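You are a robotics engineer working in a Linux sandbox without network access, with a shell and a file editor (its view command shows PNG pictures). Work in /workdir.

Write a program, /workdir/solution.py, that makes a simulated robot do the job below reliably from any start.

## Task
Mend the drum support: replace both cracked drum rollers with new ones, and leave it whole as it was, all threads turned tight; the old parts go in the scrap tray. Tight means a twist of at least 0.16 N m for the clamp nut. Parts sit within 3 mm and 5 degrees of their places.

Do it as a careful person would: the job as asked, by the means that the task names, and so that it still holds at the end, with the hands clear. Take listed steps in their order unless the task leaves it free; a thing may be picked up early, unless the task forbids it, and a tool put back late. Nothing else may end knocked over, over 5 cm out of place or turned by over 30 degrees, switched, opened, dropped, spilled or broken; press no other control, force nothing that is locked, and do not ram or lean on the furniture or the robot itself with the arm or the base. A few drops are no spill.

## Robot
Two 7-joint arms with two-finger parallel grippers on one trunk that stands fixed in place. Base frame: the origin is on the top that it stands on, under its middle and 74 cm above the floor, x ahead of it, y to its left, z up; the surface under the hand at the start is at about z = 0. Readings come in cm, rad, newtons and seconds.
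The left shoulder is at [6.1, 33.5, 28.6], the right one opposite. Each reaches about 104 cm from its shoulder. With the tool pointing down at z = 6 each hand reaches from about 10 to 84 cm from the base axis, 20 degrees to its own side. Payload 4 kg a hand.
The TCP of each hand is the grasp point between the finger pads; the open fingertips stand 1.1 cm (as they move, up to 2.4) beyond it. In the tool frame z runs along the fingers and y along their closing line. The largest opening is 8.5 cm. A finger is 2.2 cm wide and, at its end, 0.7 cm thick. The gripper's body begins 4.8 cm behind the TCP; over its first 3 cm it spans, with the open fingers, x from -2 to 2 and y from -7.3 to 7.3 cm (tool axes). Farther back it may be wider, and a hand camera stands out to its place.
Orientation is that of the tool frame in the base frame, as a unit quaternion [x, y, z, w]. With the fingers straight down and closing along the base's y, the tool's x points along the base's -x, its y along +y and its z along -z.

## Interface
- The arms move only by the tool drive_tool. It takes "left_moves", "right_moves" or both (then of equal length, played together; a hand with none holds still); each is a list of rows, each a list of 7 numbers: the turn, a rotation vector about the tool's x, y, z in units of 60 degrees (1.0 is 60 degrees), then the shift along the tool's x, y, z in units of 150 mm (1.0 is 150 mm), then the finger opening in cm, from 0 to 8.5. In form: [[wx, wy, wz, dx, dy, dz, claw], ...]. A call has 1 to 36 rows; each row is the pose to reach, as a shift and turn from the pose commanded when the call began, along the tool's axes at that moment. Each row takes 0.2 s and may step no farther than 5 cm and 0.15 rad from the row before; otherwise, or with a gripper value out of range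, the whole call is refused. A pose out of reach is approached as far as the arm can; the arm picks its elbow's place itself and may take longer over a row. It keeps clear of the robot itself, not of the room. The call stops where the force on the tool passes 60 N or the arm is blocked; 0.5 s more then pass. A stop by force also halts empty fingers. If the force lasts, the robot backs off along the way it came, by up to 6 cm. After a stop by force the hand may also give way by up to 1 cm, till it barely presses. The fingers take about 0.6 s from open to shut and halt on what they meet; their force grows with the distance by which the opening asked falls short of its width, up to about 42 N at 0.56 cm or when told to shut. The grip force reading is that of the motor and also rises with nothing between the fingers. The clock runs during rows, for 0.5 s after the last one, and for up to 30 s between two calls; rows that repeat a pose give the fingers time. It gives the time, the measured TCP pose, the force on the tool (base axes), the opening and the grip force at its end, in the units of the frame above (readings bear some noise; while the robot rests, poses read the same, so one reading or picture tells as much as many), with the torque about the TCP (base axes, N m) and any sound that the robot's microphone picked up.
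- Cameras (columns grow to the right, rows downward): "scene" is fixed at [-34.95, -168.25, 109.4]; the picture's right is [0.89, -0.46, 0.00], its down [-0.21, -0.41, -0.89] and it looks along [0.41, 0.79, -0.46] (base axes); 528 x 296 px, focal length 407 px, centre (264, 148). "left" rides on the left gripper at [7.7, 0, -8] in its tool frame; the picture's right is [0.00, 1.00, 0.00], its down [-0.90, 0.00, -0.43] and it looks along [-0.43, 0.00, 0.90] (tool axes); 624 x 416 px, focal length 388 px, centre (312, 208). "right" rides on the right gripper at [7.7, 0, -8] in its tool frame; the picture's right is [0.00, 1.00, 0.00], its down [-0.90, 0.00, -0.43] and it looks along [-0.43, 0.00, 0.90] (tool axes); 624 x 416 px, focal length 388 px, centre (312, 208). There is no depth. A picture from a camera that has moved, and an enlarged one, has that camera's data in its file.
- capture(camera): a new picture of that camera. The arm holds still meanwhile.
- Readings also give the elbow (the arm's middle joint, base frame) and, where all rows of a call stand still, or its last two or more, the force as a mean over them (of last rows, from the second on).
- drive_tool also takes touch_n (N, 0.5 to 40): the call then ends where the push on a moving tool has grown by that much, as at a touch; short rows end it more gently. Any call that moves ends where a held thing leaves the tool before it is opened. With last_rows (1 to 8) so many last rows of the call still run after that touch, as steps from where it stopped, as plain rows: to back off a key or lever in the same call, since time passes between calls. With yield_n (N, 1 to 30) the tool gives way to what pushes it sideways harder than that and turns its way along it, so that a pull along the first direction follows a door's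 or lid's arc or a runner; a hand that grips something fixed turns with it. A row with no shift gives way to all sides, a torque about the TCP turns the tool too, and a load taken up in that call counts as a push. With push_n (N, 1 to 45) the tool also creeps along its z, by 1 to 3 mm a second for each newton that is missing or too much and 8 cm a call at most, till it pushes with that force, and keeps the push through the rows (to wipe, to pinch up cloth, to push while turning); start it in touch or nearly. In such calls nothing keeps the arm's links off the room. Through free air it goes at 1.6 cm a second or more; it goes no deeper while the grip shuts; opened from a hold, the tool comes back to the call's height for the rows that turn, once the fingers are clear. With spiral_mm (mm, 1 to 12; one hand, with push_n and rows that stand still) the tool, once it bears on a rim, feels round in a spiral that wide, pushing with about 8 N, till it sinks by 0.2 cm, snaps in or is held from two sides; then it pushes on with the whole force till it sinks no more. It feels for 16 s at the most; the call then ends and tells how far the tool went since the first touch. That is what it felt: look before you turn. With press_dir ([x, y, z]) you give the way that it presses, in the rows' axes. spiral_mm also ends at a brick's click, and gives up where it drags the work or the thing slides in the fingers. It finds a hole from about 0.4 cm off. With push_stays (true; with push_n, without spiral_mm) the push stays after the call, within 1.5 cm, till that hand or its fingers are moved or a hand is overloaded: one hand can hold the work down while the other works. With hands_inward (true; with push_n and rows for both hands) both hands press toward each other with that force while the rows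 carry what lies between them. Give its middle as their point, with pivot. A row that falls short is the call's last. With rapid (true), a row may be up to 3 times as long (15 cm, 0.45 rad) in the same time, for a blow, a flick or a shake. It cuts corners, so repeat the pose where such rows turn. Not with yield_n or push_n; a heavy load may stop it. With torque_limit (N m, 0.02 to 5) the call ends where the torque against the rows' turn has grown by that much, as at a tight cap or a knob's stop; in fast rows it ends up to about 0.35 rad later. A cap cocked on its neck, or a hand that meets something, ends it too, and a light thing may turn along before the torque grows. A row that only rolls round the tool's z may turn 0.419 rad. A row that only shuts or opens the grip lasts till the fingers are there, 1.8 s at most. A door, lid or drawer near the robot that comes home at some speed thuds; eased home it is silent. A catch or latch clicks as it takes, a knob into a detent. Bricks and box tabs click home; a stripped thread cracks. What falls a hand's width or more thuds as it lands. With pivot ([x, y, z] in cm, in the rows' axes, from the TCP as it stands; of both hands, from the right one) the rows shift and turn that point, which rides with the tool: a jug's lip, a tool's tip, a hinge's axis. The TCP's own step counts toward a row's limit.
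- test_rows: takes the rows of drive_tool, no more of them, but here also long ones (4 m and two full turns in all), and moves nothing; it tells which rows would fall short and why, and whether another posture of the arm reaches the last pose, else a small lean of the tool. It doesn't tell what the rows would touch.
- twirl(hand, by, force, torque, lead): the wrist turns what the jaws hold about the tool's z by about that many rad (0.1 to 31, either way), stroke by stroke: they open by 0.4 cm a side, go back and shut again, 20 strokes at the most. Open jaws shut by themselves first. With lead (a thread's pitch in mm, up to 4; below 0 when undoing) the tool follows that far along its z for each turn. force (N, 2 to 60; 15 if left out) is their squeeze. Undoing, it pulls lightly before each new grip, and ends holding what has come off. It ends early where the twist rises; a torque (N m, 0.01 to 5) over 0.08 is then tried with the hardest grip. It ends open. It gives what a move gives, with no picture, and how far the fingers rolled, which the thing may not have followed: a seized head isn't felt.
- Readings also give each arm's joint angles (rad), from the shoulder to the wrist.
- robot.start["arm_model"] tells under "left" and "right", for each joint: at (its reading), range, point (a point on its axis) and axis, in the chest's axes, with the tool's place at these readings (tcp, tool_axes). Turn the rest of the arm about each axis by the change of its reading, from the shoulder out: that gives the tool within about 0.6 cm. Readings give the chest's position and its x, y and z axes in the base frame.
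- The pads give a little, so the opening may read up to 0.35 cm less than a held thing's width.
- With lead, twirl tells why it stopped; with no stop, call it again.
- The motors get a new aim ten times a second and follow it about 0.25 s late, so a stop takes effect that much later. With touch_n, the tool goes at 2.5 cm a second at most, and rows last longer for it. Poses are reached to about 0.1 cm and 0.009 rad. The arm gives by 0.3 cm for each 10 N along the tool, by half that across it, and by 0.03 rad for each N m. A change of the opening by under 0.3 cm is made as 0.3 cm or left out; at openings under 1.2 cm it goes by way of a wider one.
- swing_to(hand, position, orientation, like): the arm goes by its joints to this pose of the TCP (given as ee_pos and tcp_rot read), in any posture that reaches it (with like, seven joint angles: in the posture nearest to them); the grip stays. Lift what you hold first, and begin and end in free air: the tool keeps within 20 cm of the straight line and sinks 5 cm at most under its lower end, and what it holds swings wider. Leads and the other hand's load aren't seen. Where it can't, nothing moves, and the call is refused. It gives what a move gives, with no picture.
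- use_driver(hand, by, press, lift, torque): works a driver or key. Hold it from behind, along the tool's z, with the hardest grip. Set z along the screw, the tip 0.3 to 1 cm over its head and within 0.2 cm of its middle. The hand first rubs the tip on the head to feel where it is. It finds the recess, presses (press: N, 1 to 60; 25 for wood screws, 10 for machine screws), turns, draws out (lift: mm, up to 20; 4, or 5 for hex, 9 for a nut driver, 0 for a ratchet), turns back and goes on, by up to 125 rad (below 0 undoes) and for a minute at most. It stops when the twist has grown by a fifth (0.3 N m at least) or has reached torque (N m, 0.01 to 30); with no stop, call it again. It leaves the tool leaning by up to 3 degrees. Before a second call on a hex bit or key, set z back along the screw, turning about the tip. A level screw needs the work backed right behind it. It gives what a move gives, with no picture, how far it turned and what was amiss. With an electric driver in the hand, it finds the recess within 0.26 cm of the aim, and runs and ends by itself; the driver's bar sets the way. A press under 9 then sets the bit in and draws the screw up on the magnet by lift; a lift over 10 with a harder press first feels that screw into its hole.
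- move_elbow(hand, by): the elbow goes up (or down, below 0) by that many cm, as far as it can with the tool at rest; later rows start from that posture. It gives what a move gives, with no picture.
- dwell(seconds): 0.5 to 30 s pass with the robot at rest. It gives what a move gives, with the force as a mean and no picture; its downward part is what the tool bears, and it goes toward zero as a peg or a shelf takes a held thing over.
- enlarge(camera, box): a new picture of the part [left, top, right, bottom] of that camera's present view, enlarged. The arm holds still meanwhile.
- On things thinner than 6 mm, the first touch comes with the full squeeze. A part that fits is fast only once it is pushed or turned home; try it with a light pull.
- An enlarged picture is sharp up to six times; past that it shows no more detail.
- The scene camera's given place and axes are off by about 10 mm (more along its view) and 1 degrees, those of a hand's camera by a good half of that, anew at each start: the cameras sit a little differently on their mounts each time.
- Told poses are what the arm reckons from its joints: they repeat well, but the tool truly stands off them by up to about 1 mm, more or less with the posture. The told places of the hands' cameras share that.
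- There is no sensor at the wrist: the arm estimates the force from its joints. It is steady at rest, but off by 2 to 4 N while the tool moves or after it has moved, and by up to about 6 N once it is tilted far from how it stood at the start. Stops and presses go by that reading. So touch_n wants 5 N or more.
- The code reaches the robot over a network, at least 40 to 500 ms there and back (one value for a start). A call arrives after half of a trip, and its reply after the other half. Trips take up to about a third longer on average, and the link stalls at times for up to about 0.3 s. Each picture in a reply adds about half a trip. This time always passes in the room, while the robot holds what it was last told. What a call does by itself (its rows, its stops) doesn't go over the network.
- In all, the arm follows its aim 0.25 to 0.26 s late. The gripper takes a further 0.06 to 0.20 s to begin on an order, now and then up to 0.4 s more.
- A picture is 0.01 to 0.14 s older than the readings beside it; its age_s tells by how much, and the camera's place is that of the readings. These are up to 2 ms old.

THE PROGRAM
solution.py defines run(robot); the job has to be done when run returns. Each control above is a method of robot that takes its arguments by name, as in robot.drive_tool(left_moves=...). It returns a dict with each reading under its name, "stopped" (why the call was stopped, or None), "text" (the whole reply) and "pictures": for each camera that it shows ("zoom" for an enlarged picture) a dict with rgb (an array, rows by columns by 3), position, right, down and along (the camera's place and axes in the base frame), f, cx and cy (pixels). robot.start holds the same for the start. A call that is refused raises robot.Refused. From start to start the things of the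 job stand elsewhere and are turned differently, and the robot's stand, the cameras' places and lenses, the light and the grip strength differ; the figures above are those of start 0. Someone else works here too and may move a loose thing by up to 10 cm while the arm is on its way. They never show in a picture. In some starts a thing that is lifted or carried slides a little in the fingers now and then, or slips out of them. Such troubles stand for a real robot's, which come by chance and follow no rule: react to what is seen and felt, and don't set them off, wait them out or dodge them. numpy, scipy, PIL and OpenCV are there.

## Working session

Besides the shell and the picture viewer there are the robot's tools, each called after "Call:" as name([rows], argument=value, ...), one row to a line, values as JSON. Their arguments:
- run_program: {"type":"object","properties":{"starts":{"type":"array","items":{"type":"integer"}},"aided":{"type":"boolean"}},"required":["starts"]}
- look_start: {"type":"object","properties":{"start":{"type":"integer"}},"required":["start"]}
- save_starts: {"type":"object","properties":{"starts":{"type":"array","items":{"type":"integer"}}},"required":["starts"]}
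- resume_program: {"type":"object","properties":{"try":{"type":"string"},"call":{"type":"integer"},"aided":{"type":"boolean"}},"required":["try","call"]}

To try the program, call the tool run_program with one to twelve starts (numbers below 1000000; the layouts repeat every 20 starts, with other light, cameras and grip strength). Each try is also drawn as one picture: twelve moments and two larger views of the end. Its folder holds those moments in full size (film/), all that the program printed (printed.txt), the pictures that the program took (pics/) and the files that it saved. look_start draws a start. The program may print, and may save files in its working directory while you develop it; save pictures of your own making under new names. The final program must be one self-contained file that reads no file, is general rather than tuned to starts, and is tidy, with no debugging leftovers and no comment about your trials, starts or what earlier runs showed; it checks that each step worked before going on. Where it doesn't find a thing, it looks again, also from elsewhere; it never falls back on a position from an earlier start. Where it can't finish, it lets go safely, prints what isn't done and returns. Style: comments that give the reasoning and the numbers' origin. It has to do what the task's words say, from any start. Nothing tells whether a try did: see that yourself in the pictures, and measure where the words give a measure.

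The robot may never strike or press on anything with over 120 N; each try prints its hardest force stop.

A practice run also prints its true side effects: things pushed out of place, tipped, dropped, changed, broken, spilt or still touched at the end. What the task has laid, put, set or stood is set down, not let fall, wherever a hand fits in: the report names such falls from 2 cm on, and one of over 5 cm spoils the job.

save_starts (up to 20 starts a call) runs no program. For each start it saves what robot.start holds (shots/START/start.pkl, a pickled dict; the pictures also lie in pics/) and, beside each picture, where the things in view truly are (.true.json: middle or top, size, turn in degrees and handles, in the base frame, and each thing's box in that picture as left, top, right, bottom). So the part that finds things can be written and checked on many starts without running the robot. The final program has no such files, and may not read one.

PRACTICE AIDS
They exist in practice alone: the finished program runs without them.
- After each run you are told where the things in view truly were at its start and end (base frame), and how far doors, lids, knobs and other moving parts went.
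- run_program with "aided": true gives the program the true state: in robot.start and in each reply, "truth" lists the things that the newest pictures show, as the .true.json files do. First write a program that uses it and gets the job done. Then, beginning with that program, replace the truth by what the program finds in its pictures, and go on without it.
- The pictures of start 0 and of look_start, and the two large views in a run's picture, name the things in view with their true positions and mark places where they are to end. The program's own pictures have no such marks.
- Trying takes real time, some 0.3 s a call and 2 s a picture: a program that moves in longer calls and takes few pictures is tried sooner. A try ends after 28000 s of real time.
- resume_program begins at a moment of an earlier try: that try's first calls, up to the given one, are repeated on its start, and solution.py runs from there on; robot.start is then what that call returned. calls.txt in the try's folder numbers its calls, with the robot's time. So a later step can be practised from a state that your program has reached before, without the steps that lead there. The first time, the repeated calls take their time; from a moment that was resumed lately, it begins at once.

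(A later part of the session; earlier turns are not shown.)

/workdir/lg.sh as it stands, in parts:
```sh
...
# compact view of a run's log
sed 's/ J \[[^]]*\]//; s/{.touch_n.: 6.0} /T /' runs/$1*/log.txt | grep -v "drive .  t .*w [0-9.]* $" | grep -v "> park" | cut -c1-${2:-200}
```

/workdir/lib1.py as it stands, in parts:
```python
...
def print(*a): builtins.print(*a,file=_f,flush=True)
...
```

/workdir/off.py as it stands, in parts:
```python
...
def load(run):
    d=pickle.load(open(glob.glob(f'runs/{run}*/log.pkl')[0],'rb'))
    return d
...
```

```bash
cd /workdir; sed -n '/> bring  new roller1/,$p' runs/018_start29/log.txt | grep -v "fit_rims\|V[0-9]*$" | sed 's/{.touch_n.: 6.0} /T /; s/ F \[[^]]*\]//; s/hand out of reach, approached as far as the arm can//' | cut -c1-220 | grep -v "drive [lr]  t.* p \[[^]]*3[34]\.[0-9]*\] .*\] $" | head -150
```

```text
> bring  new roller1@[42.08, 22.3, 0.0] fit
 > pick  new roller1@[42.08, 22.3, 0.0] fit
  = plan_pick  new roller1@[42.08, 22.3, 0.0] fit -> (left,[42.08, 22.3, 2.8],27.71,0)
  #107 drive l  t 1417.7 p [42.2, 22.33, 15.1] w 7.12 J [0.8, 0.4, 0.7, 2.0, -0.3, 0.8, 2.7] 
  #108 V19 roller[42.6, 22.8, 2.9]t90
  = sight  V19 new roller1@[42.08, 22.3, 0.0] 13 -> False
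  > search  new roller1@[42.08, 22.3, 0.0]
    #120 move_ l {'by': 30} t 1433.9 p [48.8, 29.67, 34.05] w 8.53 J [0.5, 0.3, 0.7, 1.4, -0.2, 1.5, -0.9] ['left : row 1']
    = fit_outline (V20,V21,V22,V23,V24,V25) new roller [42.6, 22.95, 3.0] -> (0.80,[42.6, 22.8, 2.7],90,50)
    = fit_outline (V20,V21,V22,V23,V24,V25) new roller [31.88, 6.9, 1.0] -> (0.25,[31.88, 6.9, 0.85],90,150)
    = fit_outline (V20,V21,V22,V23,V24,V25) new roller [44.98, 26.47, 13.0] -> (0.13,[44.98, 26.77, 12.4],90,10)
    = fit_outline (V20,V21,V22,V23,V24,V25) new roller [43.68, 24.65, 7.75] -> (0.16,[43.98, 24.8, 7.9],90,50)
   = make_out  new roller1@[42.08, 22.3, 0.0] [42.08, 22.3, 0.0] -> ([42.6, 22.8, 2.7],90,50)
  FOUND new roller1@[42.6, 22.8, 1.37] fitted False tilt 90 head 50 TRUE [42.6, 22.8, 2.9]t90y139.0
  = plan_pick  new roller1@[42.6, 22.8, 1.37] fit -> (left,[43.04, 23.33, 3.97],50.00,32)
  #123 drive l  t 1445.6 p [41.75, 26.65, 22.13] w 8.53 J [0.6, 0.1, 0.6, 2.2, -0.4, 0.7, 1.0] 
  #124 drive l  t 1448.7 p [42.95, 23.33, 14.95] w 8.53 J [0.0, 0.6, 0.1, 1.7, -0.5, 1.3, 2.6] 
  #125 drive l T t 1455.8 p [42.97, 23.41, 4.01] w 8.53 J [-0.0, 0.8, 0.1, 1.8, -0.5, 1.0, 2.7] 
  #126 drive l  t 1457.4 p [42.96, 23.43, 4.03] w 5.71 J [-0.0, 0.8, 0.1, 1.8, -0.5, 1.0, 2.7] 
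  #127 drive l  t 1460.4 p [42.96, 23.41, 15.07] w 5.71 J [0.0, 0.6, 0.1, 1.7, -0.5, 1.3, 2.6] 
 > set_aside  left new roller1@[42.6, 22.8, 1.37] fit
   #128 drive l  t 1463.1 p [29.34, -3.35, 15.01] w 5.71 J [1.6, 0.6, 0.3, 1.7, 0.4, 1.1, 1.0] 
   #129 drive l T t 1470.9 p [29.38, -3.28, 3.4] w 5.67 J [1.5, 0.9, 0.3, 1.8, 0.4, 0.8, 0.9] ['TOUCH']
   #130 drive l T t 1472.1 p [29.35, -3.31, 3.36] w 5.67 J [1.6, 0.9, 0.3, 1.8, 0.4, 0.8, 0.9] ['TOUCH']
   #131 drive l  t 1473.3 p [29.35, -3.33, 3.32] w 7.12 J [1.6, 0.9, 0.3, 1.8, 0.4, 0.8, 0.9] 
   #132 drive l  t 1476.4 p [29.38, -3.26, 15.09] w 7.12 J [1.6, 0.6, 0.3, 1.7, 0.4, 1.1, 1.0] 
  = set_down  left [30.0, -2.99, 0.0] 38.22 -> True
 > pick  new roller1@[29.88, -2.89, 0.0] fit
  = plan_pick  new roller1@[29.88, -2.89, 0.0] fit -> (left,[29.88, -2.89, 2.8],-11.84,0)
  #133 drive l  t 1478.7 p [29.91, -2.94, 15.06] w 7.12 J [0.8, 0.5, -0.2, 1.8, 0.1, 0.9, 2.2] 
  #134 V26 roller[29.3, -3.5, 1.5]t0
  = sight  V26 new roller1@[29.24, -3.55, 0.0] 13 -> True
  #135 drive l  t 1480.4 p [29.27, -3.53, 15.05] w 8.53 J [0.8, 0.5, -0.2, 1.8, 0.1, 0.9, 2.2] 
   #136 drive l T t 1486.8 p [29.21, -3.56, 4.92] w 8.53 J [0.9, 0.7, -0.2, 1.9, 0.2, 0.6, 2.1] 
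   #137 V27 roller[29.3, -3.5, 1.5]t0
  = lies_ready  left new roller1@[29.24, -3.55, 0.0] [29.24, -3.55, 2.8] -> True
  #138 drive l T t 1489.1 p [29.29, -3.57, 2.83] w 8.53 J [0.9, 0.7, -0.2, 1.9, 0.2, 0.6, 2.1] 
  #139 drive l  t 1490.8 p [29.27, -3.57, 2.83] w 5.67 J [0.9, 0.7, -0.2, 1.9, 0.2, 0.6, 2.2] 
  #140 drive l  t 1494.0 p [29.24, -3.49, 15.03] w 5.67 J [0.8, 0.5, -0.3, 1.8, 0.2, 0.9, 2.2] 
 > fit  left new roller1@[29.24, -3.55, 0.0]
  #141 drive l  t 1496.2 p [55.12, 5.01, 15.03] w 5.67 J [0.5, 0.7, -0.1, 1.3, 0.1, 1.1, 2.3] 
   #142 V28 roller[55.1, 5.0, 13.7]t0
  = hole_in_hand  left -> [-0.05, -0.0, 0.23]
  #143 drive l  t 1497.3 p [55.08, 4.97, 15.04] w 5.67 J [0.5, 0.7, -0.1, 1.3, 0.1, 1.1, 2.3] 
  #144 drive l T t 1501.1 p [55.12, 4.99, 10.65] w 5.67 J [0.5, 0.8, -0.1, 1.3, 0.1, 1.0, 2.3] ['TOUCH']
  #145 drive l T t 1502.3 p [55.12, 4.99, 10.66] w 5.67 J [0.5, 0.8, -0.1, 1.3, 0.1, 1.0, 2.3] ['TOUCH']
  #146 drive l {'push_n': 10} t 1503.5 p [55.1, 4.97, 10.65] w 5.67 J [0.5, 0.8, -0.1, 1.3, 0.1, 1.0, 2.3] 
  #147 drive l T t 1504.7 p [55.1, 5.0, 10.56] w 5.67 J [0.5, 0.8, -0.1, 1.3, 0.1, 1.0, 2.3] ['TOUCH']
  #148 drive l T t 1506.7 p [55.05, 4.98, 8.86] w 5.67 J [0.5, 0.8, -0.1, 1.4, 0.1, 1.0, 2.3] ['TOUCH']
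  #149 drive l T t 1508.2 p [55.04, 4.95, 8.03] w 5.67 J [0.5, 0.8, -0.1, 1.4, 0.1, 1.0, 2.3] ['TOUCH']
  #150 drive l T t 1510.2 p [55.09, 4.99, 6.58] w 5.67 J [0.5, 0.8, -0.1, 1.4, 0.1, 0.9, 2.3] ['TOUCH']
  #151 drive l T t 1511.5 p [55.09, 4.99, 6.58] w 5.67 J [0.5, 0.8, -0.1, 1.4, 0.1, 0.9, 2.3] ['TOUCH']
  #152 drive l  t 1512.7 p [55.16, 4.92, 6.57] w 7.08 J [0.4, 0.9, -0.1, 1.4, 0.1, 0.9, 2.3] 
  #153 drive l  t 1515.1 p [55.17, 4.92, 15.09] w 7.08 J [0.4, 0.7, -0.1, 1.3, 0.1, 1.1, 2.3] 
> bring  spacer0@[38.51, -31.99, 0.0] fit
 > pick  spacer0@[38.51, -31.99, 0.0] fit
  = plan_pick  spacer0@[38.51, -31.99, 0.0] fit -> (right,[38.51, -31.99, 2.65],-22.33,0)
  > park  left
   #154 drive l  t 1519.5 p [29.1, 49.5, 37.99] w 7.08 J [-0.2, -0.1, 0.4, 1.7, 0.0, 1.5, 2.4] 
  #155 drive r  t 1522.6 p [38.5, -32.08, 15.14] w 8.53 J [0.1, 0.3, 0.1, 2.1, -0.0, 0.8, 2.8] 
  #156 V29 spacer[38.7, -31.3, 1.0]t90
  = sight  V29 spacer0@[38.51, -31.99, 0.0] 13 -> False
  > search  spacer0@[38.51, -31.99, 0.0]
    = fit_outline (V30,V31,V32,V33,V34,V35) spacer [38.62, -31.36, 1.5] -> (0.59,[38.62, -31.36, 1.35],90,100)
    = fit_outline (V30,V31,V32,V33,V34,V35) spacer [51.78, -18.68, 2.5] -> (0.26,[51.63, -18.83, 2.8],0,0)
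    = fit_outline (V30,V31,V33,V34,V35) spacer [55.24, -19.0, 2.0] -> (0.16,[55.69, -19.0, 2.45],90,90)
    = fit_outline (V30,V31,V33,V34,V35) spacer [50.83, -14.99, 3.25] -> (0.16,[51.28, -15.44, 2.8],0,0)
    = fit_outline (V30,V31,V33,V34,V35) spacer [58.68, -18.68, 3.0] -> (0.19,[58.53, -18.83, 2.7],90,10)
    = fit_outline (V30,V31,V33,V34,V35) spacer [51.42, -10.77, 2.25] -> (0.18,[51.42, -11.22, 2.7],90,80)
   = make_out  spacer0@[38.51, -31.99, 0.0] [38.51, -31.99, 0.0] -> ([38.62, -31.36, 1.35],90,100)
  FOUND spacer0@[38.62, -31.36, 0.4] fitted False tilt 90 head 100 TRUE [38.7, -31.3, 1.0]t90y-173.0
  = plan_pick  spacer0@[38.62, -31.36, 0.4] fit -> (left,[38.45, -30.34, 2.75],100.00,32)
  > park  right
   #170 drive r  t 1548.8 p [30.77, -46.68, 36.63] w 8.53 J [0.5, -0.2, 0.9, 1.8, 0.1, 1.5, 0.8] 
   #171 drive r  t 1551.4 p [29.1, -49.59, 37.93] w 8.53 J [0.9, -0.3, 1.1, 1.7, 0.3, 1.6, 2.1] 
   #172 swing r {'position': [29.1, -49.59, 37.93], 'orientation': [0.608, 0.794, 0.002, -0.001], 'like': [np.float64(-0.6127745421497487), -0.328, 0.0, 1.719, 0.29, 1.574, 2.053]} t 1555.4 p [29.15, -49.6, 37.9] w 8.53 
  #173 drive l  t 1561.0 p [38.65, -30.38, 15.26] w 4.41 J [0.9, 0.8, -0.2, 1.4, -0.2, 0.5, 0.5] 
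  #174 drive l  t 1562.5 p [38.4, -30.42, 14.94] w 4.41 J [0.9, 0.8, -0.2, 1.4, -0.2, 0.5, 0.5] 
  #175 drive l T t 1570.2 p [38.44, -30.43, 2.75] w 4.41 J [0.9, 1.0, -0.2, 1.4, -0.2, 0.2, 0.6] 
  #176 drive l  t 1571.8 p [38.42, -30.42, 2.73] w 2.04 J [0.9, 1.0, -0.2, 1.4, -0.2, 0.2, 0.6] 
  #177 drive l  t 1575.0 p [38.4, -30.39, 14.99] w 2.04 J [0.9, 0.8, -0.1, 1.4, -0.2, 0.5, 0.6] 
 > set_aside  left spacer0@[38.62, -31.36, 0.4] fit
   #178 drive l  t 1578.7 p [30.98, -14.65, 15.0] w 2.04 J [1.3, 0.7, -0.1, 1.6, 0.8, 0.9, 1.2] 
   #179 drive l T t 1586.8 p [31.02, -14.66, 2.75] w 2.04 J [1.4, 0.9, 0.0, 1.7, 0.9, 0.7, 0.9] ['TOUCH']
   #180 drive l T t 1588.0 p [31.0, -14.65, 2.75] w 2.04 J [1.4, 0.9, 0.0, 1.7, 0.9, 0.7, 0.9] ['TOUCH']
   #181 drive l  t 1589.3 p [30.99, -14.65, 2.73] w 3.44 J [1.4, 0.9, 0.0, 1.7, 0.9, 0.7, 0.9] 
   #182 drive l  t 1592.5 p [30.97, -14.67, 14.99] w 3.44 J [1.3, 0.7, -0.1, 1.6, 0.8, 1.0, 1.2] 
  = set_down  left [32.0, -14.49, 0.0] 3.36 -> True
 > pick  spacer0@[32.0, -14.6, 0.0] fit
  = plan_pick  spacer0@[32.0, -14.6, 0.0] fit -> (right,[32.0, -14.6, 2.65],-8.87,0)
  > park  left
   #183 drive l  t 1596.8 p [28.96, 49.42, 38.41] w 3.44 J [0.6, -0.2, 1.0, 1.7, 0.2, 1.5, 2.2] 
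   #184 drive l  t 1597.6 p [29.0, 49.52, 38.05] w 3.44 J [0.6, -0.2, 1.0, 1.7, 0.2, 1.5, 2.2] 
  #185 drive r  t 1601.2 p [32.02, -14.68, 15.15] w 8.53 J [0.3, 0.3, -0.3, 2.1, 0.1, 0.7, 2.2] 
  #186 V36 spacer[32.1, -14.6, 0.7]t0
  = sight  V36 spacer0@[32.11, -14.64, 0.0] 13 -> True
  #187 drive r  t 1603.6 p [32.05, -14.61, 15.01] w 4.43 J [0.4, 0.3, -0.3, 2.1, 0.1, 0.7, 2.2] 
   #188 drive r T t 1610.2 p [32.11, -14.62, 4.78] w 4.43 J [0.5, 0.5, -0.2, 2.3, 0.3, 0.4, 2.1] 
   #189 V37 spacer[32.1, -14.6, 0.7]t0
  = lies_ready  right spacer0@[32.11, -14.64, 0.0] [32.11, -14.64, 2.65] -> True
  #190 drive r T t 1612.5 p [32.12, -14.6, 2.76] w 4.43 J [0.5, 0.6, -0.2, 2.3, 0.3, 0.3, 2.1] 
  #191 drive r  t 1614.2 p [32.12, -14.6, 2.76] w 2.16 J [0.5, 0.6, -0.2, 2.3, 0.3, 0.3, 2.1] 
  #192 drive r  t 1617.4 p [32.07, -14.58, 15.08] w 2.16 J [0.3, 0.3, -0.3, 2.1, 0.1, 0.7, 2.2] 
 > fit  right spacer0@[32.11, -14.64, 0.0]
  #193 drive r  t 1620.0 p [54.94, -15.01, 15.17] w 2.16 J [0.2, 0.7, -0.2, 1.5, 0.1, 1.0, 2.3] 
   #194 V38 roller[54.9, -15.0, 5.1]t0 spacer[54.9, -15.0, 13.1]t0
  = hole_in_hand  right -> [-0.04, -0.01, -1.32]
  #195 drive r  t 1621.8 p [55.07, -15.0, 15.17] w 2.16 J [0.2, 0.7, -0.2, 1.5, 0.1, 1.0, 2.3] 
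  #196 drive r T t 1626.2 p [54.97, -15.01, 9.37] w 2.16 J [0.2, 0.7, -0.2, 1.5, 0.2, 0.9, 2.2] ['TOUCH']
  #197 drive r T t 1627.4 p [55.05, -15.03, 9.35] w 2.16 J [0.2, 0.7, -0.2, 1.5, 0.2, 0.9, 2.2] ['TOUCH']
  #198 drive r  t 1628.6 p [55.03, -15.02, 9.35] w 3.57 J [0.2, 0.7, -0.2, 1.5, 0.2, 0.9, 2.2] 
  #199 drive r  t 1630.5 p [54.99, -14.94, 15.1] w 3.57 J [0.2, 0.7, -0.2, 1.5, 0.2, 1.0, 2.2] 
> bring  spacer1@[33.99, 15.5, 0.0] fit
 > pick  spacer1@[33.99, 15.5, 0.0] fit
  = plan_pick  spacer1@[33.99, 15.5, 0.0] fit -> (right,[33.99, 15.5, 2.65],15.35,0)
  #200 drive r  t 1633.1 p [33.93, 15.7, 14.95] w 3.57 J [0.9, 0.8, -0.4, 1.3, 0.3, 1.1, 2.2] 
  #201 V39 spacer[33.7, 15.5, 1.0]t90
  = sight  V39 spacer1@[33.99, 15.5, 0.0] 13 -> False
  > search  spacer1@[33.99, 15.5, 0.0]
    > park  right
     #202 drive r  t 1638.4 p [28.93, -49.34, 38.21] w 3.57 J [-0.2, -0.1, 0.4, 1.7, 0.0, 1.5, 2.4] 
     #203 drive r  t 1640.0 p [28.92, -49.62, 37.97] w 3.57 J [-0.2, -0.1, 0.4, 1.7, 0.0, 1.5, 2.4] 
    = fit_outline (V40,V41,V42,V43,V44,V45) spacer [33.68, 15.36, 1.5] -> (0.64,[33.68, 15.36, 1.35],90,170)
    = fit_outline (V40,V41,V42,V43,V44,V45) spacer [51.8, 8.5, 2.25] -> (0.25,[51.65, 8.8, 2.7],0,0)
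    = fit_outline (V40,V41,V42,V44,V45) spacer [55.62, 9.18, 1.5] -> (0.12,[55.17, 9.03, 1.95],90,90)
    = fit_outline (V40,V41,V42,V44,V45) spacer [51.41, 5.26, 2.25] -> (0.16,[51.41, 4.81, 2.55],90,170)
    = fit_outline (V40,V41,V42,V43,V44,V45) spacer [49.58, 8.39, 8.25] -> (0.14,[49.13, 7.94, 7.5],0,0)
    = fit_outline (V41,V42,V43,V44) spacer [17.53, 34.72, 0.25] -> (0.14,[17.23, 34.87, 0.7],90,170)
   = make_out  spacer1@[33.99, 15.5, 0.0] [33.99, 15.5, 0.0] -> ([33.68, 15.36, 1.35],90,170)
  FOUND spacer1@[33.68, 15.36, 0.4] fitted False tilt 90 head 170 TRUE [33.7, 15.5, 1.0]t90y84.0
  = plan_pick  spacer1@[33.68, 15.36, 0.4] fit -> (left,[34.69, 15.18, 2.75],-10.00,32)
  #217 drive l  t 1667.0 p [34.53, 19.71, 23.65] w 4.37 J [2.0, -0.6, 1.2, 2.2, 0.6, 0.9, -0.1] 
  #218 drive l  t 1671.1 p [34.61, 15.05, 14.99] w 4.37 J [2.9, -1.3, 1.5, 1.7, 0.8, 1.8, 1.8] 
  #219 drive l T t 1678.7 p [34.62, 15.03, 2.73] w 4.37 J [2.9, -1.5, 1.6, 1.7, 1.0, 1.7, 1.9] 
  #220 drive l  t 1680.3 p [34.62, 15.05, 2.72] w 2.04 J [2.9, -1.5, 1.6, 1.7, 1.0, 1.7, 1.9] 
  #221 drive l  t 1683.6 p [34.62, 15.08, 15.01] w 2.04 J [2.9, -1.3, 1.5, 1.7, 0.8, 1.8, 1.8] 
 > set_aside  left spacer1@[33.68, 15.36, 0.4] fit
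   #222 move_ l {'by': 30} t 1686.1 p [34.63, 15.05, 14.99] w 2.04 J [3.1, -0.8, 2.3, 1.7, 0.3, 1.4, 2.5] ['left : row 1']
   #223 drive l  t 1688.9 p [32.56, 5.88, 14.99] w 2.04 J [3.1, -0.9, 1.7, 2.0, 1.0, 1.2, 1.0] ['left : row 7 (row 7: joint 1 at its end (1 is at the shoulder); short by 0.7 cm and 0.07 rad)']
   #224 drive l  t 1689.8 p [32.69, 5.83, 15.08] w 2.04 J [3.1, -0.9, 1.7, 2.0, 1.0, 1.3, 0.9] ['left : row 1 (row 1: joint 1 at its end (1 is at the shoulder); short by 0.9 cm and 0.087 rad)']
   #225 drive l  t 1690.6 p [32.68, 5.83, 15.08] w 2.04 J [3.1, -0.9, 1.7, 2.0, 1.0, 1.3, 0.9] ['left : row 1 (row 1: joint 1 at its end (1 is at the shoulder); short by 1.0 cm and 0.087 rad)']
   > park  left
    #226 move_ l {'by': 30} t 1691.5 p [32.68, 5.83, 15.08] w 2.04 J [3.1, -0.9, 1.7, 2.0, 1.0, 1.3, 0.9] ['left : row 1']
    #227 drive l  t 1692.3 p [32.71, 5.99, 16.04] w 2.04 J [3.1, -0.9, 1.6, 2.0, 1.0, 1.3, 0.9] ['left : row 1 (row 1: joint 1 at its end (1 is at the shoulder); short by 2.8 cm and 0.087 rad)']
    #228 drive l  t 1693.2 p [32.88, 5.92, 16.56] w 2.04 J [3.1, -0.9, 1.6, 2.0, 1.0, 1.4, 0.9] ['left : row 1 (row 1: joint 1 at its end (1 is at the shoulder); short by 3.1 cm and 0.087 rad)']
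    #229 drive l  t 1694.0 p [32.89, 6.02, 17.78] w 2.04 J [3.1, -0.9, 1.6, 2.0, 1.0, 1.4, 0.9] ['left : row 1 (row 1: joint 1 at its end (1 is at the shoulder); short by 2.3 cm and 0.07 rad)']
   < park RAISED Stuck('the left hand did not get to [32.7  5.8 34. ]')
  < set_down RAISED Stuck('the left hand did not get to [32.7  5.8 34. ]')
 < set_aside RAISED Stuck('the left hand did not get to [32.7  5.8 34. ]')
< bring RAISED Stuck('the left hand did not get to [32.7  5.8 34. ]')
```

```bash
cd /workdir && python - <<'EOF'
import pickle,numpy as np
for run in ('014_start29','015_start29','018_start29'):
    P=pickle.load(open(f'runs/{run}/log.pkl','rb'))
    last=None
    for i,v in enumerate(P['views']):
        t=[(x['name'],x['centre'],x.get('tilt')) for x in (v['truth'] or []) if 'centre' in x and (np.hypot(x['centre'][0]-55,x['centre'][1]+15)<1.5 or 'washer' in x['name'])]
        if t and t!=last: print(run,i,v['call'],t); last=t
EOF
python - <<'EOF'
import json,glob
n=set()
for f in glob.glob('/workdir/shots/*/pics/*.true.json'):
    d=json.load(open(f))
    for x in (d if isinstance(d,list) else d.get('things',[])): n.add(x['name'])
print(n)
EOF
cat sv.py
```

```text
014_start29 0 54 [('cracked drum roller', [55.0, -15.0, 5.3], 0)]
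015_start29 0 3 [('cracked drum roller', [55.0, -15.0, 5.3], 0)]
018_start29 0 4 [('cracked drum roller', [55.0, -15.0, 5.3], 0)]
018_start29 12 67 [('thrust washer', [51.2, -24.3, 0.1], 180)]
018_start29 18 98 [('drum roller', [54.9, -15.1, 13.8], 0), ('thrust washer', [51.2, -24.3, 0.1], 180)]
018_start29 19 108 [('drum roller', [54.9, -15.0, 5.1], 0), ('thrust washer', [51.2, -24.3, 0.1], 180)]
018_start29 20 110 [('thrust washer', [55.0, 4.9, 3.7], 0), ('drum roller', [54.9, -15.0, 5.1], 0), ('thrust washer', [51.2, -24.3, 0.1], 180)]
018_start29 26 134 [('drum roller', [54.9, -15.0, 5.1], 0), ('thrust washer', [51.2, -24.3, 0.1], 180)]
018_start29 28 142 [('thrust washer', [51.2, -24.3, 0.1], 180)]
018_start29 29 156 [('drum roller', [54.9, -15.0, 5.1], 0), ('thrust washer', [51.2, -24.3, 0.1], 180)]
018_start29 32 163 [('thrust washer', [51.2, -24.3, 0.1], 180)]
018_start29 33 165 [('drum roller', [54.9, -15.0, 5.1], 0), ('thrust washer', [51.2, -24.3, 0.1], 180)]
018_start29 36 186 [('thrust washer', [51.2, -24.3, 0.1], 180)]
018_start29 38 194 [('drum roller', [54.9, -15.0, 5.1], 0), ('axle spacer', [54.9, -15.0, 13.1], 0)]
018_start29 39 201 [('drum roller', [54.9, -15.0, 5.1], 0), ('axle spacer', [55.1, -15.0, 7.3], 0)]
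018_start29 40 205 [('drum roller', [54.9, -15.0, 5.1], 0), ('thrust washer', [51.2, -24.3, 0.1], 180), ('axle spacer', [55.1, -15.0, 7.3], 0)]
018_start29 41 208 [('drum roller', [54.9, -15.0, 5.1], 0), ('axle spacer', [55.1, -15.0, 7.3], 0)]
018_start29 44 214 [('drum roller', [54.9, -15.0, 5.1], 0), ('thrust washer', [51.2, -24.3, 0.1], 180), ('axle spacer', [55.1, -15.0, 7.3], 0)]
018_start29 45 216 [('drum roller', [54.9, -15.0, 5.1], 0), ('axle spacer', [55.1, -15.0, 7.3], 0)]
{'leaflet', 'drum roller', 'axle spacer', 'tie bar', 'scrap', 'clamp nut', 'scrap tray', 'cracked drum roller'}
import sys
from off import *
d=load(sys.argv[1]);ims=[]
for i in eval(sys.argv[2]):
    v=mkview(d['views'][i]);im=v.raw.copy();cv2.putText(im,str(i),(4,24),0,0.8,(0,255,255),2);ims.append(im)
    if len(sys.argv)>5: ims.append(lab(v))
tile(ims,int(sys.argv[3]),int(sys.argv[4]))
```

```bash
cd /workdir && python - <<'EOF'
import pickle,numpy as np,glob
for f in sorted(glob.glob('runs/01[0-58]*/log.pkl')):
    P=pickle.load(open(f,'rb'))
    W=set(); R=set(); n=0
    for i,v in enumerate(P['views']):
        n+=bool(v['truth'])
        for x in (v['truth'] or []):
            if 'washer' in x['name']: W.add((tuple(x['centre']),x.get('tilt')))
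    last=[x['centre'][2] for x in (P['views'][-1]['truth'] or []) if x['name'] in('drum roller','tie bar','clamp nut')]
    print(f.split('/')[1],n,len(P['views']),W,last)
P=pickle.load(open('runs/018_start29/log.pkl','rb'))
print([x for x in P['views'][20]['truth'] if 'washer' in x['name']])
EOF
sed -n '/> bring  cracked roller0/,/> bring  cracked roller1/p' runs/018_start29/log.txt | cut -c1-200; python sv.py 018_start29 "[12,13,18,20]" 2 1248
```

```text
010_start0 54 56 {((55.0, 10.0, 3.7), 0), ((55.0, -10.0, 3.7), 0)} [8.6, 5.3, 5.3, 13.0, 9.9]
011_start10 57 59 {((42.4, -0.1, 3.7), 0), ((28.3, 14.1, 3.7), 0)} [8.6, 5.3, 5.3, 9.9, 9.9]
011_start12 60 62 {((60.1, -10.0, 3.7), 0), ((60.0, 10.0, 3.7), 0), ((60.0, -10.0, 3.7), 0)} [0.5, 5.3, 5.3, 0.8, 0.8]
011_start13 54 56 {((60.0, 5.0, 3.7), 0), ((60.0, 5.1, 3.7), 0), ((59.9, -15.0, 3.7), 0)} [8.6, 5.3, 5.3, 9.9, 9.9]
011_start2 57 59 set() [8.6, 5.3, 5.3, 9.9, 9.9]
011_start7 56 58 {((28.3, 21.2, 3.7), 0), ((42.4, 7.0, 3.7), 0)} [0.5, 2.9, 1.5, 0.8, 0.8]
011_start8 57 59 set() [8.6, 5.3, 5.3, 9.9, 9.9]
012_start21 68 70 set() [8.6, 5.3, 5.3, 9.9, 9.9]
012_start23 45 47 set() [8.6, 1.5, 1.5, 0.8, 0.8]
012_start24 66 68 set() [0.5, 1.5, 1.5, 0.8, 0.8]
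012_start25 64 66 {((55.1, -5.0, 3.7), 0), ((55.0, -5.0, 3.7), 0), ((55.0, 15.0, 3.7), 0)} [8.6, 5.3, 5.3, 9.9, 9.9]
012_start26 64 66 {((60.0, 9.9, 3.7), 0)} [8.6, 5.3, 5.3, 9.9, 9.9]
012_start29 64 66 set() [8.6, 5.3, 5.3, 9.9, 9.9]
012_start31 73 75 {((60.0, -10.1, 3.7), 0), ((60.0, 10.0, 3.7), 0), ((60.0, -10.0, 3.7), 0)} [8.6, 5.3, 5.3, 9.9, 9.9]
012_start34 65 67 {((60.0, 9.9, 3.7), 0), ((60.0, -10.1, 3.7), 0), ((59.9, -10.0, 3.7), 0)} [8.6, 5.3, 5.3, 9.9, 9.9]
012_start35 64 66 {((59.9, 10.0, 3.7), 0), ((60.1, 10.0, 3.7), 0), ((60.0, -9.9, 3.7), 0)} [8.6, 5.3, 5.3, 9.9, 9.9]
012_start36 64 66 {((55.0, -15.1, 3.7), 0), ((55.0, 5.0, 3.7), 0), ((55.0, -15.0, 3.7), 0)} [8.6, 5.3, 5.3, 9.9, 9.9]
012_start37 69 71 set() [8.6, 5.3, 5.3, 9.9, 9.9]
012_start38 75 77 set() [8.6, 5.3, 5.3, 9.9, 9.9]
013_start29 0 1 set() []
014_start29 52 52 set() [2.7, 1.5, 2.9, 3.2, 1.2]
015_start29 6 26 set() []
018_start29 46 46 {((51.2, -24.3, 0.1), 180), ((55.0, 4.9, 3.7), 0)} [0.5, 5.1, 5.3, 0.8, 1.2]
[{'name': 'thrust washer', 'centre': [55.0, 4.9, 3.7], 'size': [2.6, 2.6, 0.2], 'yaw': -90.0, 'tilt': 0, 'foot_top_z': [3.6, 3.8]}, {'name': 'thrust washer', 'centre': [51.2, -24.3, 0.1], 'size': [2.6, 2.6, 0.2], 'yaw': -53.0, 'tilt': 180, 'foot_top_z': [0.0, 0.2]}]
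> bring  cracked roller0@[55.0, -14.99, 3.8] scrap
 > pick  cracked roller0@[55.0, -14.99, 3.8] scrap
  = plan_pick  cracked roller0@[55.0, -14.99, 3.8] scrap -> (right,[55.0, -15.04, 6.6],-24.32,0)
  #61 drive r  t 1306.1 p [55.12, -14.89, 15.03] F [-1.3, 1.9, -0.8] w 8.53 J [0.5, 0.7, 0.3, 1.5, -0.2, 1.1, 2.5] 
  #62 drive r {'touch_n': 6.0} t 1311.7 p [55.14, -14.91, 6.62] F [-1.4, 1.0, 0.3] w 8.53 J [0.5, 0.8, 0.3, 1.6, -0.3, 0.9, 2.6] 
  #63 drive r  t 1313.3 p [55.11, -15.0, 6.63] F [-3.2, -1.1, 0.4] w 5.8 J [0.5, 0.8, 0.3, 1.6, -0.2, 0.9, 2.6] 
  #64 drive r  t 1315.9 p [55.12, -14.92, 15.04] F [-0.9, 1.3, -2.3] w 5.8 J [0.5, 0.7, 0.3, 1.5, -0.2, 1.0, 2.5] 
 > scrap  right cracked roller0@[55.0, -14.99, 3.8]
  #65 drive r  t 1318.4 p [55.25, -34.13, 15.04] F [-1.0, -0.1, -0.9] w 5.8 J [0.3, 0.6, 0.6, 1.6, -0.4, 1.0, 2.0] 
  #66 drive r  t 1319.2 p [55.02, -34.22, 15.01] F [-1.1, 0.1, -0.9] w 5.8 J [0.4, 0.6, 0.6, 1.6, -0.4, 1.0, 1.9] 
  #67 V12 cracked roller[55.0, -34.2, 13.7]t1 scrap tray[55.0, -34.0, 1.5]t0
  = find_slab (V12) red [55.0, -34.24, 0.0] -> ([55.0, -33.99, 0.0],0.00,0.68)
   #68 drive r  t 1322.1 p [59.25, -34.02, 14.99] F [-0.3, 0.7, -0.5] w 5.8 J [0.2, 0.7, 0.3, 1.4, -0.2, 1.1, 2.9] 
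   #69 drive r {'touch_n': 6.0} t 1330.2 p [59.3, -34.11, 3.27] F [-1.2, -0.1, 0.7] w 5.8 J [0.0, 0.8, 0.1, 1.5, -0.1, 0.8, 2.8] ['TOUCH']
   #70 drive r {'touch_n': 6.0} t 1331.3 p [59.29, -34.11, 3.27] F [-0.8, -0.1, 0.1] w 5.8 J [0.0, 0.8, 0.1, 1.5, -0.1, 0.8, 2.8] ['TOUCH']
   #71 drive r  t 1332.6 p [59.29, -34.11, 3.26] F [-0.6, -0.2, 0.4] w 7.2 J [0.0, 0.8, 0.1, 1.5, -0.1, 0.8, 2.8] 
   #72 drive r  t 1335.6 p [59.23, -34.11, 15.02] F [-0.4, 0.5, -0.7] w 7.2 J [0.0, 0.7, 0.1, 1.4, -0.1, 1.0, 2.8] 
  = set_down  right [59.2, -33.99, 0.4] -25.53 -> True
  #73 drive r  t 1338.0 p [54.95, -33.99, 15.07] F [-0.4, 2.1, -1.2] w 8.48 J [0.2, 0.6, 0.4, 1.6, -0.2, 1.0, 1.8] 
  #74 V13 cracked roller[59.2, -34.1, 1.9]t0 scrap tray[55.0, -34.0, 1.5]t0
  = find_slab (V13) red [55.0, -33.99, 0.0] -> ([55.0, -33.99, 0.0],0.00,0.65)
  = scrapped  V13 -> ([59.35, -34.14, 0.4])
> bring  cracked roller1@[55.0, 5.01, 3.8] scrap
```

View /workdir/v/a.png

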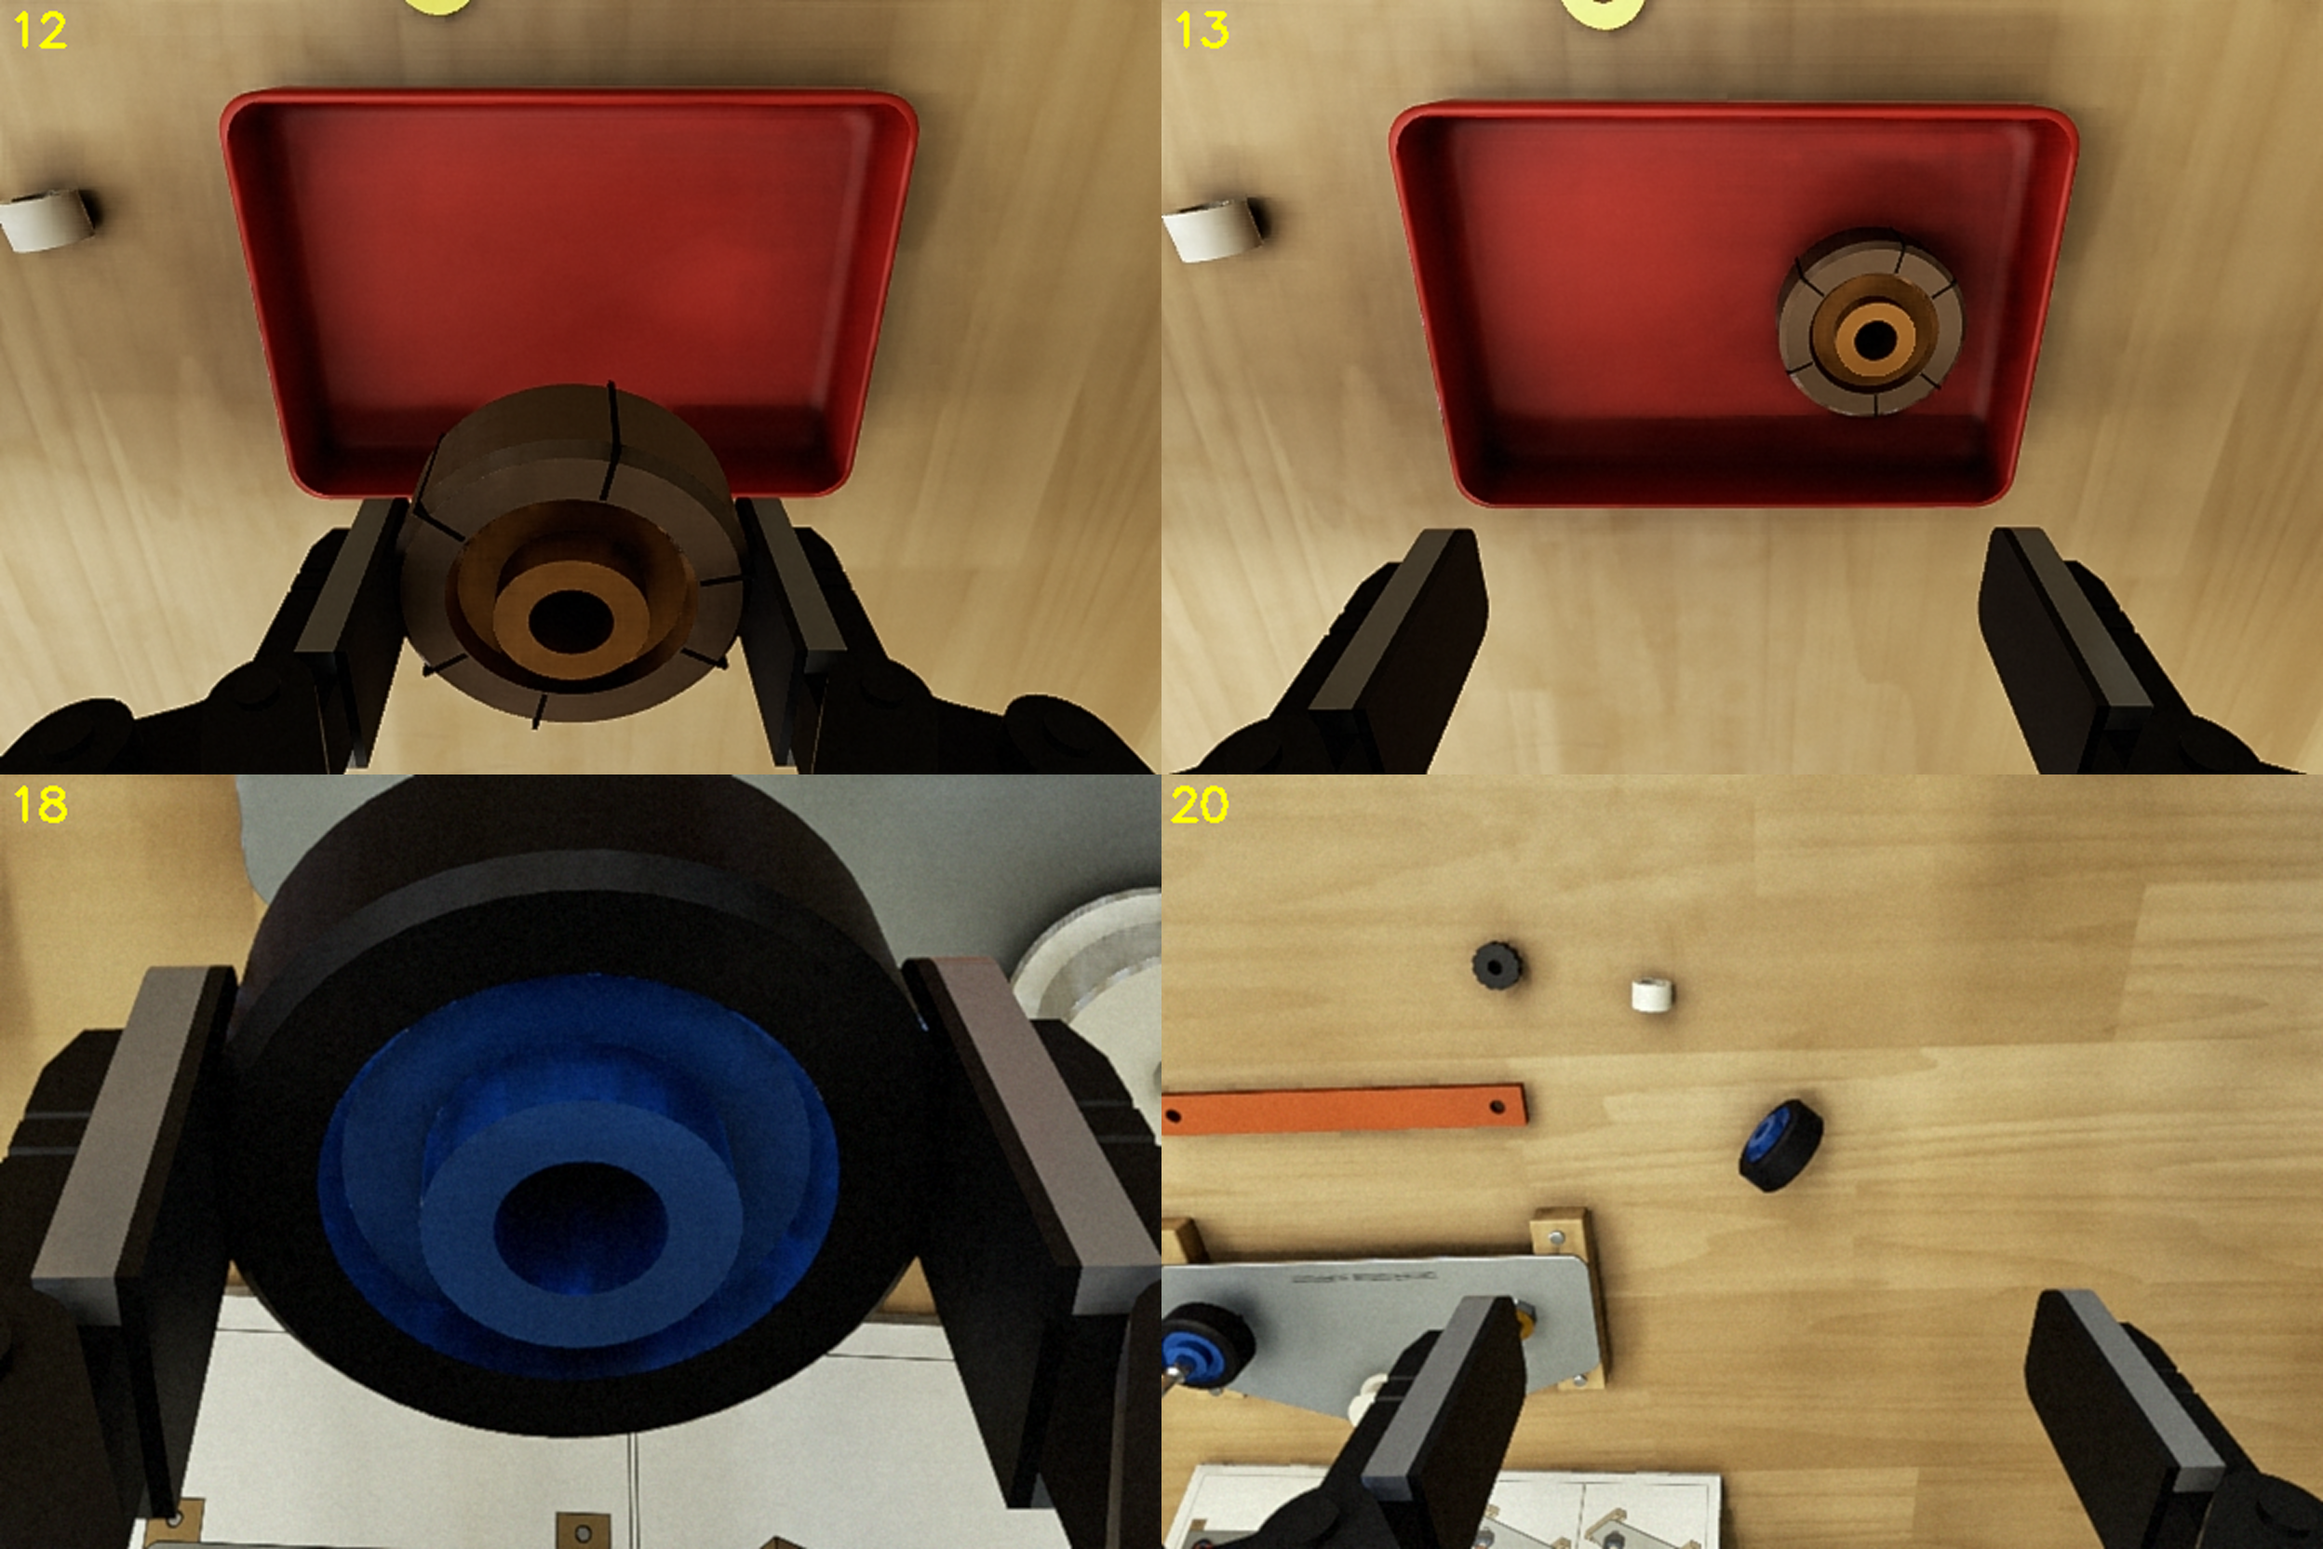

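```bash
cd /workdir && python sv.py 015_start29 "[12,13,14,20,21,22]" 3 620; sed -n '/> bring  cracked roller0/,/> scrap/p' runs/015_start29/log.txt | cut -c1-200;  grep -A12 "> fit  left new roller0" runs/01[58]_start29/log.txt | cut -c1-170; grep -n "" runs/018_start29/calls.txt | sed -n '410,420p'
```

```text
> bring  cracked roller0@[55.0, -14.99, 3.8] scrap
 > pick  cracked roller0@[55.0, -14.99, 3.8] scrap
  = plan_pick  cracked roller0@[55.0, -14.99, 3.8] scrap -> (right,[55.0, -15.04, 6.6],-24.32,0)
  #61 drive r  t 1298.3 p [55.04, -15.02, 15.01] F [-1.1, 0.9, 0.9] w 8.53 J [0.4, 0.6, 0.2, 1.5, -0.1, 1.0, 2.5] 
  #62 drive r {'touch_n': 6.0} t 1303.9 p [55.02, -14.92, 6.63] F [-1.4, 0.7, -0.3] w 8.53 J [0.4, 0.8, 0.2, 1.6, -0.1, 0.8, 2.5] 
  #63 drive r  t 1305.6 p [55.06, -15.01, 6.62] F [-1.4, 0.5, -0.3] w 5.8 J [0.4, 0.8, 0.2, 1.6, -0.1, 0.8, 2.5] 
  #64 drive r  t 1308.0 p [55.01, -14.97, 15.02] F [-1.3, 1.0, -0.1] w 5.8 J [0.5, 0.6, 0.2, 1.5, -0.1, 1.0, 2.5] 
 > scrap  right cracked roller0@[55.0, -14.99, 3.8]
runs/015_start29/log.txt: > fit  left new roller0@[58.81, 21.11, 0.0]
runs/015_start29/log.txt-  #97 drive l  t 1391.0 p [54.95, -15.01, 14.71] F [-0.9, -0.3, -2.6] w 5.71 J [0.9, 1.1, 0.5, 0.6, -0.4, 1.5, 2.5] 
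runs/015_start29/log.txt-  #98 drive l  t 1391.8 p [55.02, -14.88, 15.15] F [0.8, 1.4, -1.0] w 5.71 J [0.9, 1.1, 0.5, 0.6, -0.4, 1.5, 2.5] 
runs/015_start29/log.txt-   #99 V18
runs/015_start29/log.txt-   = fit_rims V18 [55.0, -14.88, 15.33] 1.00 -> ([54.96, -14.89, 15.33],1.39)
runs/015_start29/log.txt-  = hole_in_hand  left -> [-0.06, -0.01, 0.24]
runs/015_start29/log.txt-  #100 drive l  t 1393.0 p [55.01, -14.86, 15.1] F [0.9, 1.6, -0.7] w 5.71 J [0.9, 1.1, 0.5, 0.6, -0.4, 1.5, 2.5] 
runs/015_start29/log.txt-  #101 drive l {'touch_n': 6.0} t 1398.7 p [55.01, -14.92, 6.91] F [1.7, 1.3, -0.9] w 5.71 J [0.9, 1.2, 0.5, 0.7, -0.4, 1.3, 2.5] ['TOUCH']
runs/015_start29/log.txt-  #102 drive l {'touch_n': 6.0} t 1400.2 p [55.01, -14.95, 6.6] F [1.2, 2.4, 1.1] w 5.71 J [0.9, 1.2, 0.5, 0.7, -0.4, 1.3, 2.5] ['TOUCH']
runs/015_start29/log.txt-  #103 drive l {'touch_n': 6.0} t 1401.7 p [55.01, -14.93, 6.6] F [0.8, 1.6, -0.6] w 5.71 J [0.9, 1.2, 0.5, 0.7, -0.4, 1.3, 2.5] ['TOUCH']
runs/015_start29/log.txt-  #104 drive l  t 1403.8 p [55.02, -14.93, 6.6] F [1.3, 1.6, -0.8] w 7.12 J [0.9, 1.2, 0.5, 0.7, -0.4, 1.3, 2.5] 
runs/015_start29/log.txt-  #105 drive l  t 1406.3 p [55.02, -14.96, 15.13] F [-0.3, 1.8, 0.6] w 7.12 J [0.9, 1.1, 0.4, 0.6, -0.4, 1.5, 2.5] 
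runs/015_start29/log.txt-> bring  new roller1@[42.08, 22.3, 0.0] fit
--
runs/018_start29/log.txt: > fit  left new roller0@[58.81, 21.11, 0.0]
runs/018_start29/log.txt-  #97 drive l  t 1399.4 p [54.84, -15.14, 15.15] F [0.2, 2.9, -0.6] w 5.71 J [0.9, 1.1, 0.5, 0.6, -0.4, 1.5, 2.5] 
runs/018_start29/log.txt-   #98 V18 roller[54.9, -15.1, 13.8]t0
runs/018_start29/log.txt-   = fit_rims V18 [54.89, -15.15, 15.28] 1.00 -> ([54.89, -15.14, 15.28],1.39)
runs/018_start29/log.txt-  = hole_in_hand  left -> [0.05, 0.0, 0.19]
runs/018_start29/log.txt-  #99 drive l  t 1400.6 p [54.86, -15.1, 15.13] F [-0.4, 2.8, -0.1] w 5.71 J [0.9, 1.1, 0.5, 0.6, -0.4, 1.5, 2.5] 
runs/018_start29/log.txt-  #100 drive l {'touch_n': 6.0} t 1404.3 p [54.9, -15.08, 10.69] F [0.2, 2.9, 2.4] w 5.71 J [0.9, 1.1, 0.5, 0.7, -0.4, 1.4, 2.5] ['TOUCH']
runs/018_start29/log.txt-  #101 drive l {'touch_n': 6.0} t 1405.6 p [54.91, -15.05, 10.65] F [0.8, 2.0, 1.4] w 5.71 J [0.9, 1.1, 0.5, 0.7, -0.4, 1.4, 2.5] ['TOUCH']
runs/018_start29/log.txt-  #102 drive l {'push_n': 10} t 1406.8 p [54.87, -15.06, 9.96] F [0.5, 2.9, -1.0] w 5.71 J [0.9, 1.1, 0.5, 0.7, -0.4, 1.4, 2.5] 
runs/018_start29/log.txt-  #103 drive l {'touch_n': 6.0} t 1410.0 p [54.87, -15.0, 6.49] F [1.8, 2.7, -0.5] w 5.71 J [0.9, 1.2, 0.5, 0.7, -0.4, 1.3, 2.5] ['TOUCH']
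runs/018_start29/log.txt-  #104 drive l {'touch_n': 6.0} t 1411.2 p [54.87, -15.0, 6.49] F [2.2, 2.0, -1.2] w 5.71 J [0.9, 1.2, 0.5, 0.7, -0.4, 1.3, 2.5] ['TOUCH']
runs/018_start29/log.txt-  #105 drive l  t 1412.4 p [54.87, -15.13, 6.43] F [-0.9, 0.7, 0.4] w 7.12 J [0.9, 1.2, 0.5, 0.7, -0.4, 1.3, 2.5] 
runs/018_start29/log.txt-  #106 drive l  t 1414.8 p [54.85, -15.08, 15.08] F [0.9, 1.3, -0.8] w 7.12 J [0.9, 1.1, 0.4, 0.6, -0.4, 1.5, 2.5] 
410:410 1303.8 s drive_tool
411:411 1306.1 s drive_tool
412:412 1311.7 s drive_tool
413:413 1313.3 s drive_tool
414:414 1315.9 s drive_tool
415:415 1318.4 s drive_tool
416:416 1319.2 s drive_tool
417:417 1319.3 s capture
418:418 1322.1 s drive_tool
419:419 1330.2 s drive_tool
420:420 1331.3 s drive_tool
```

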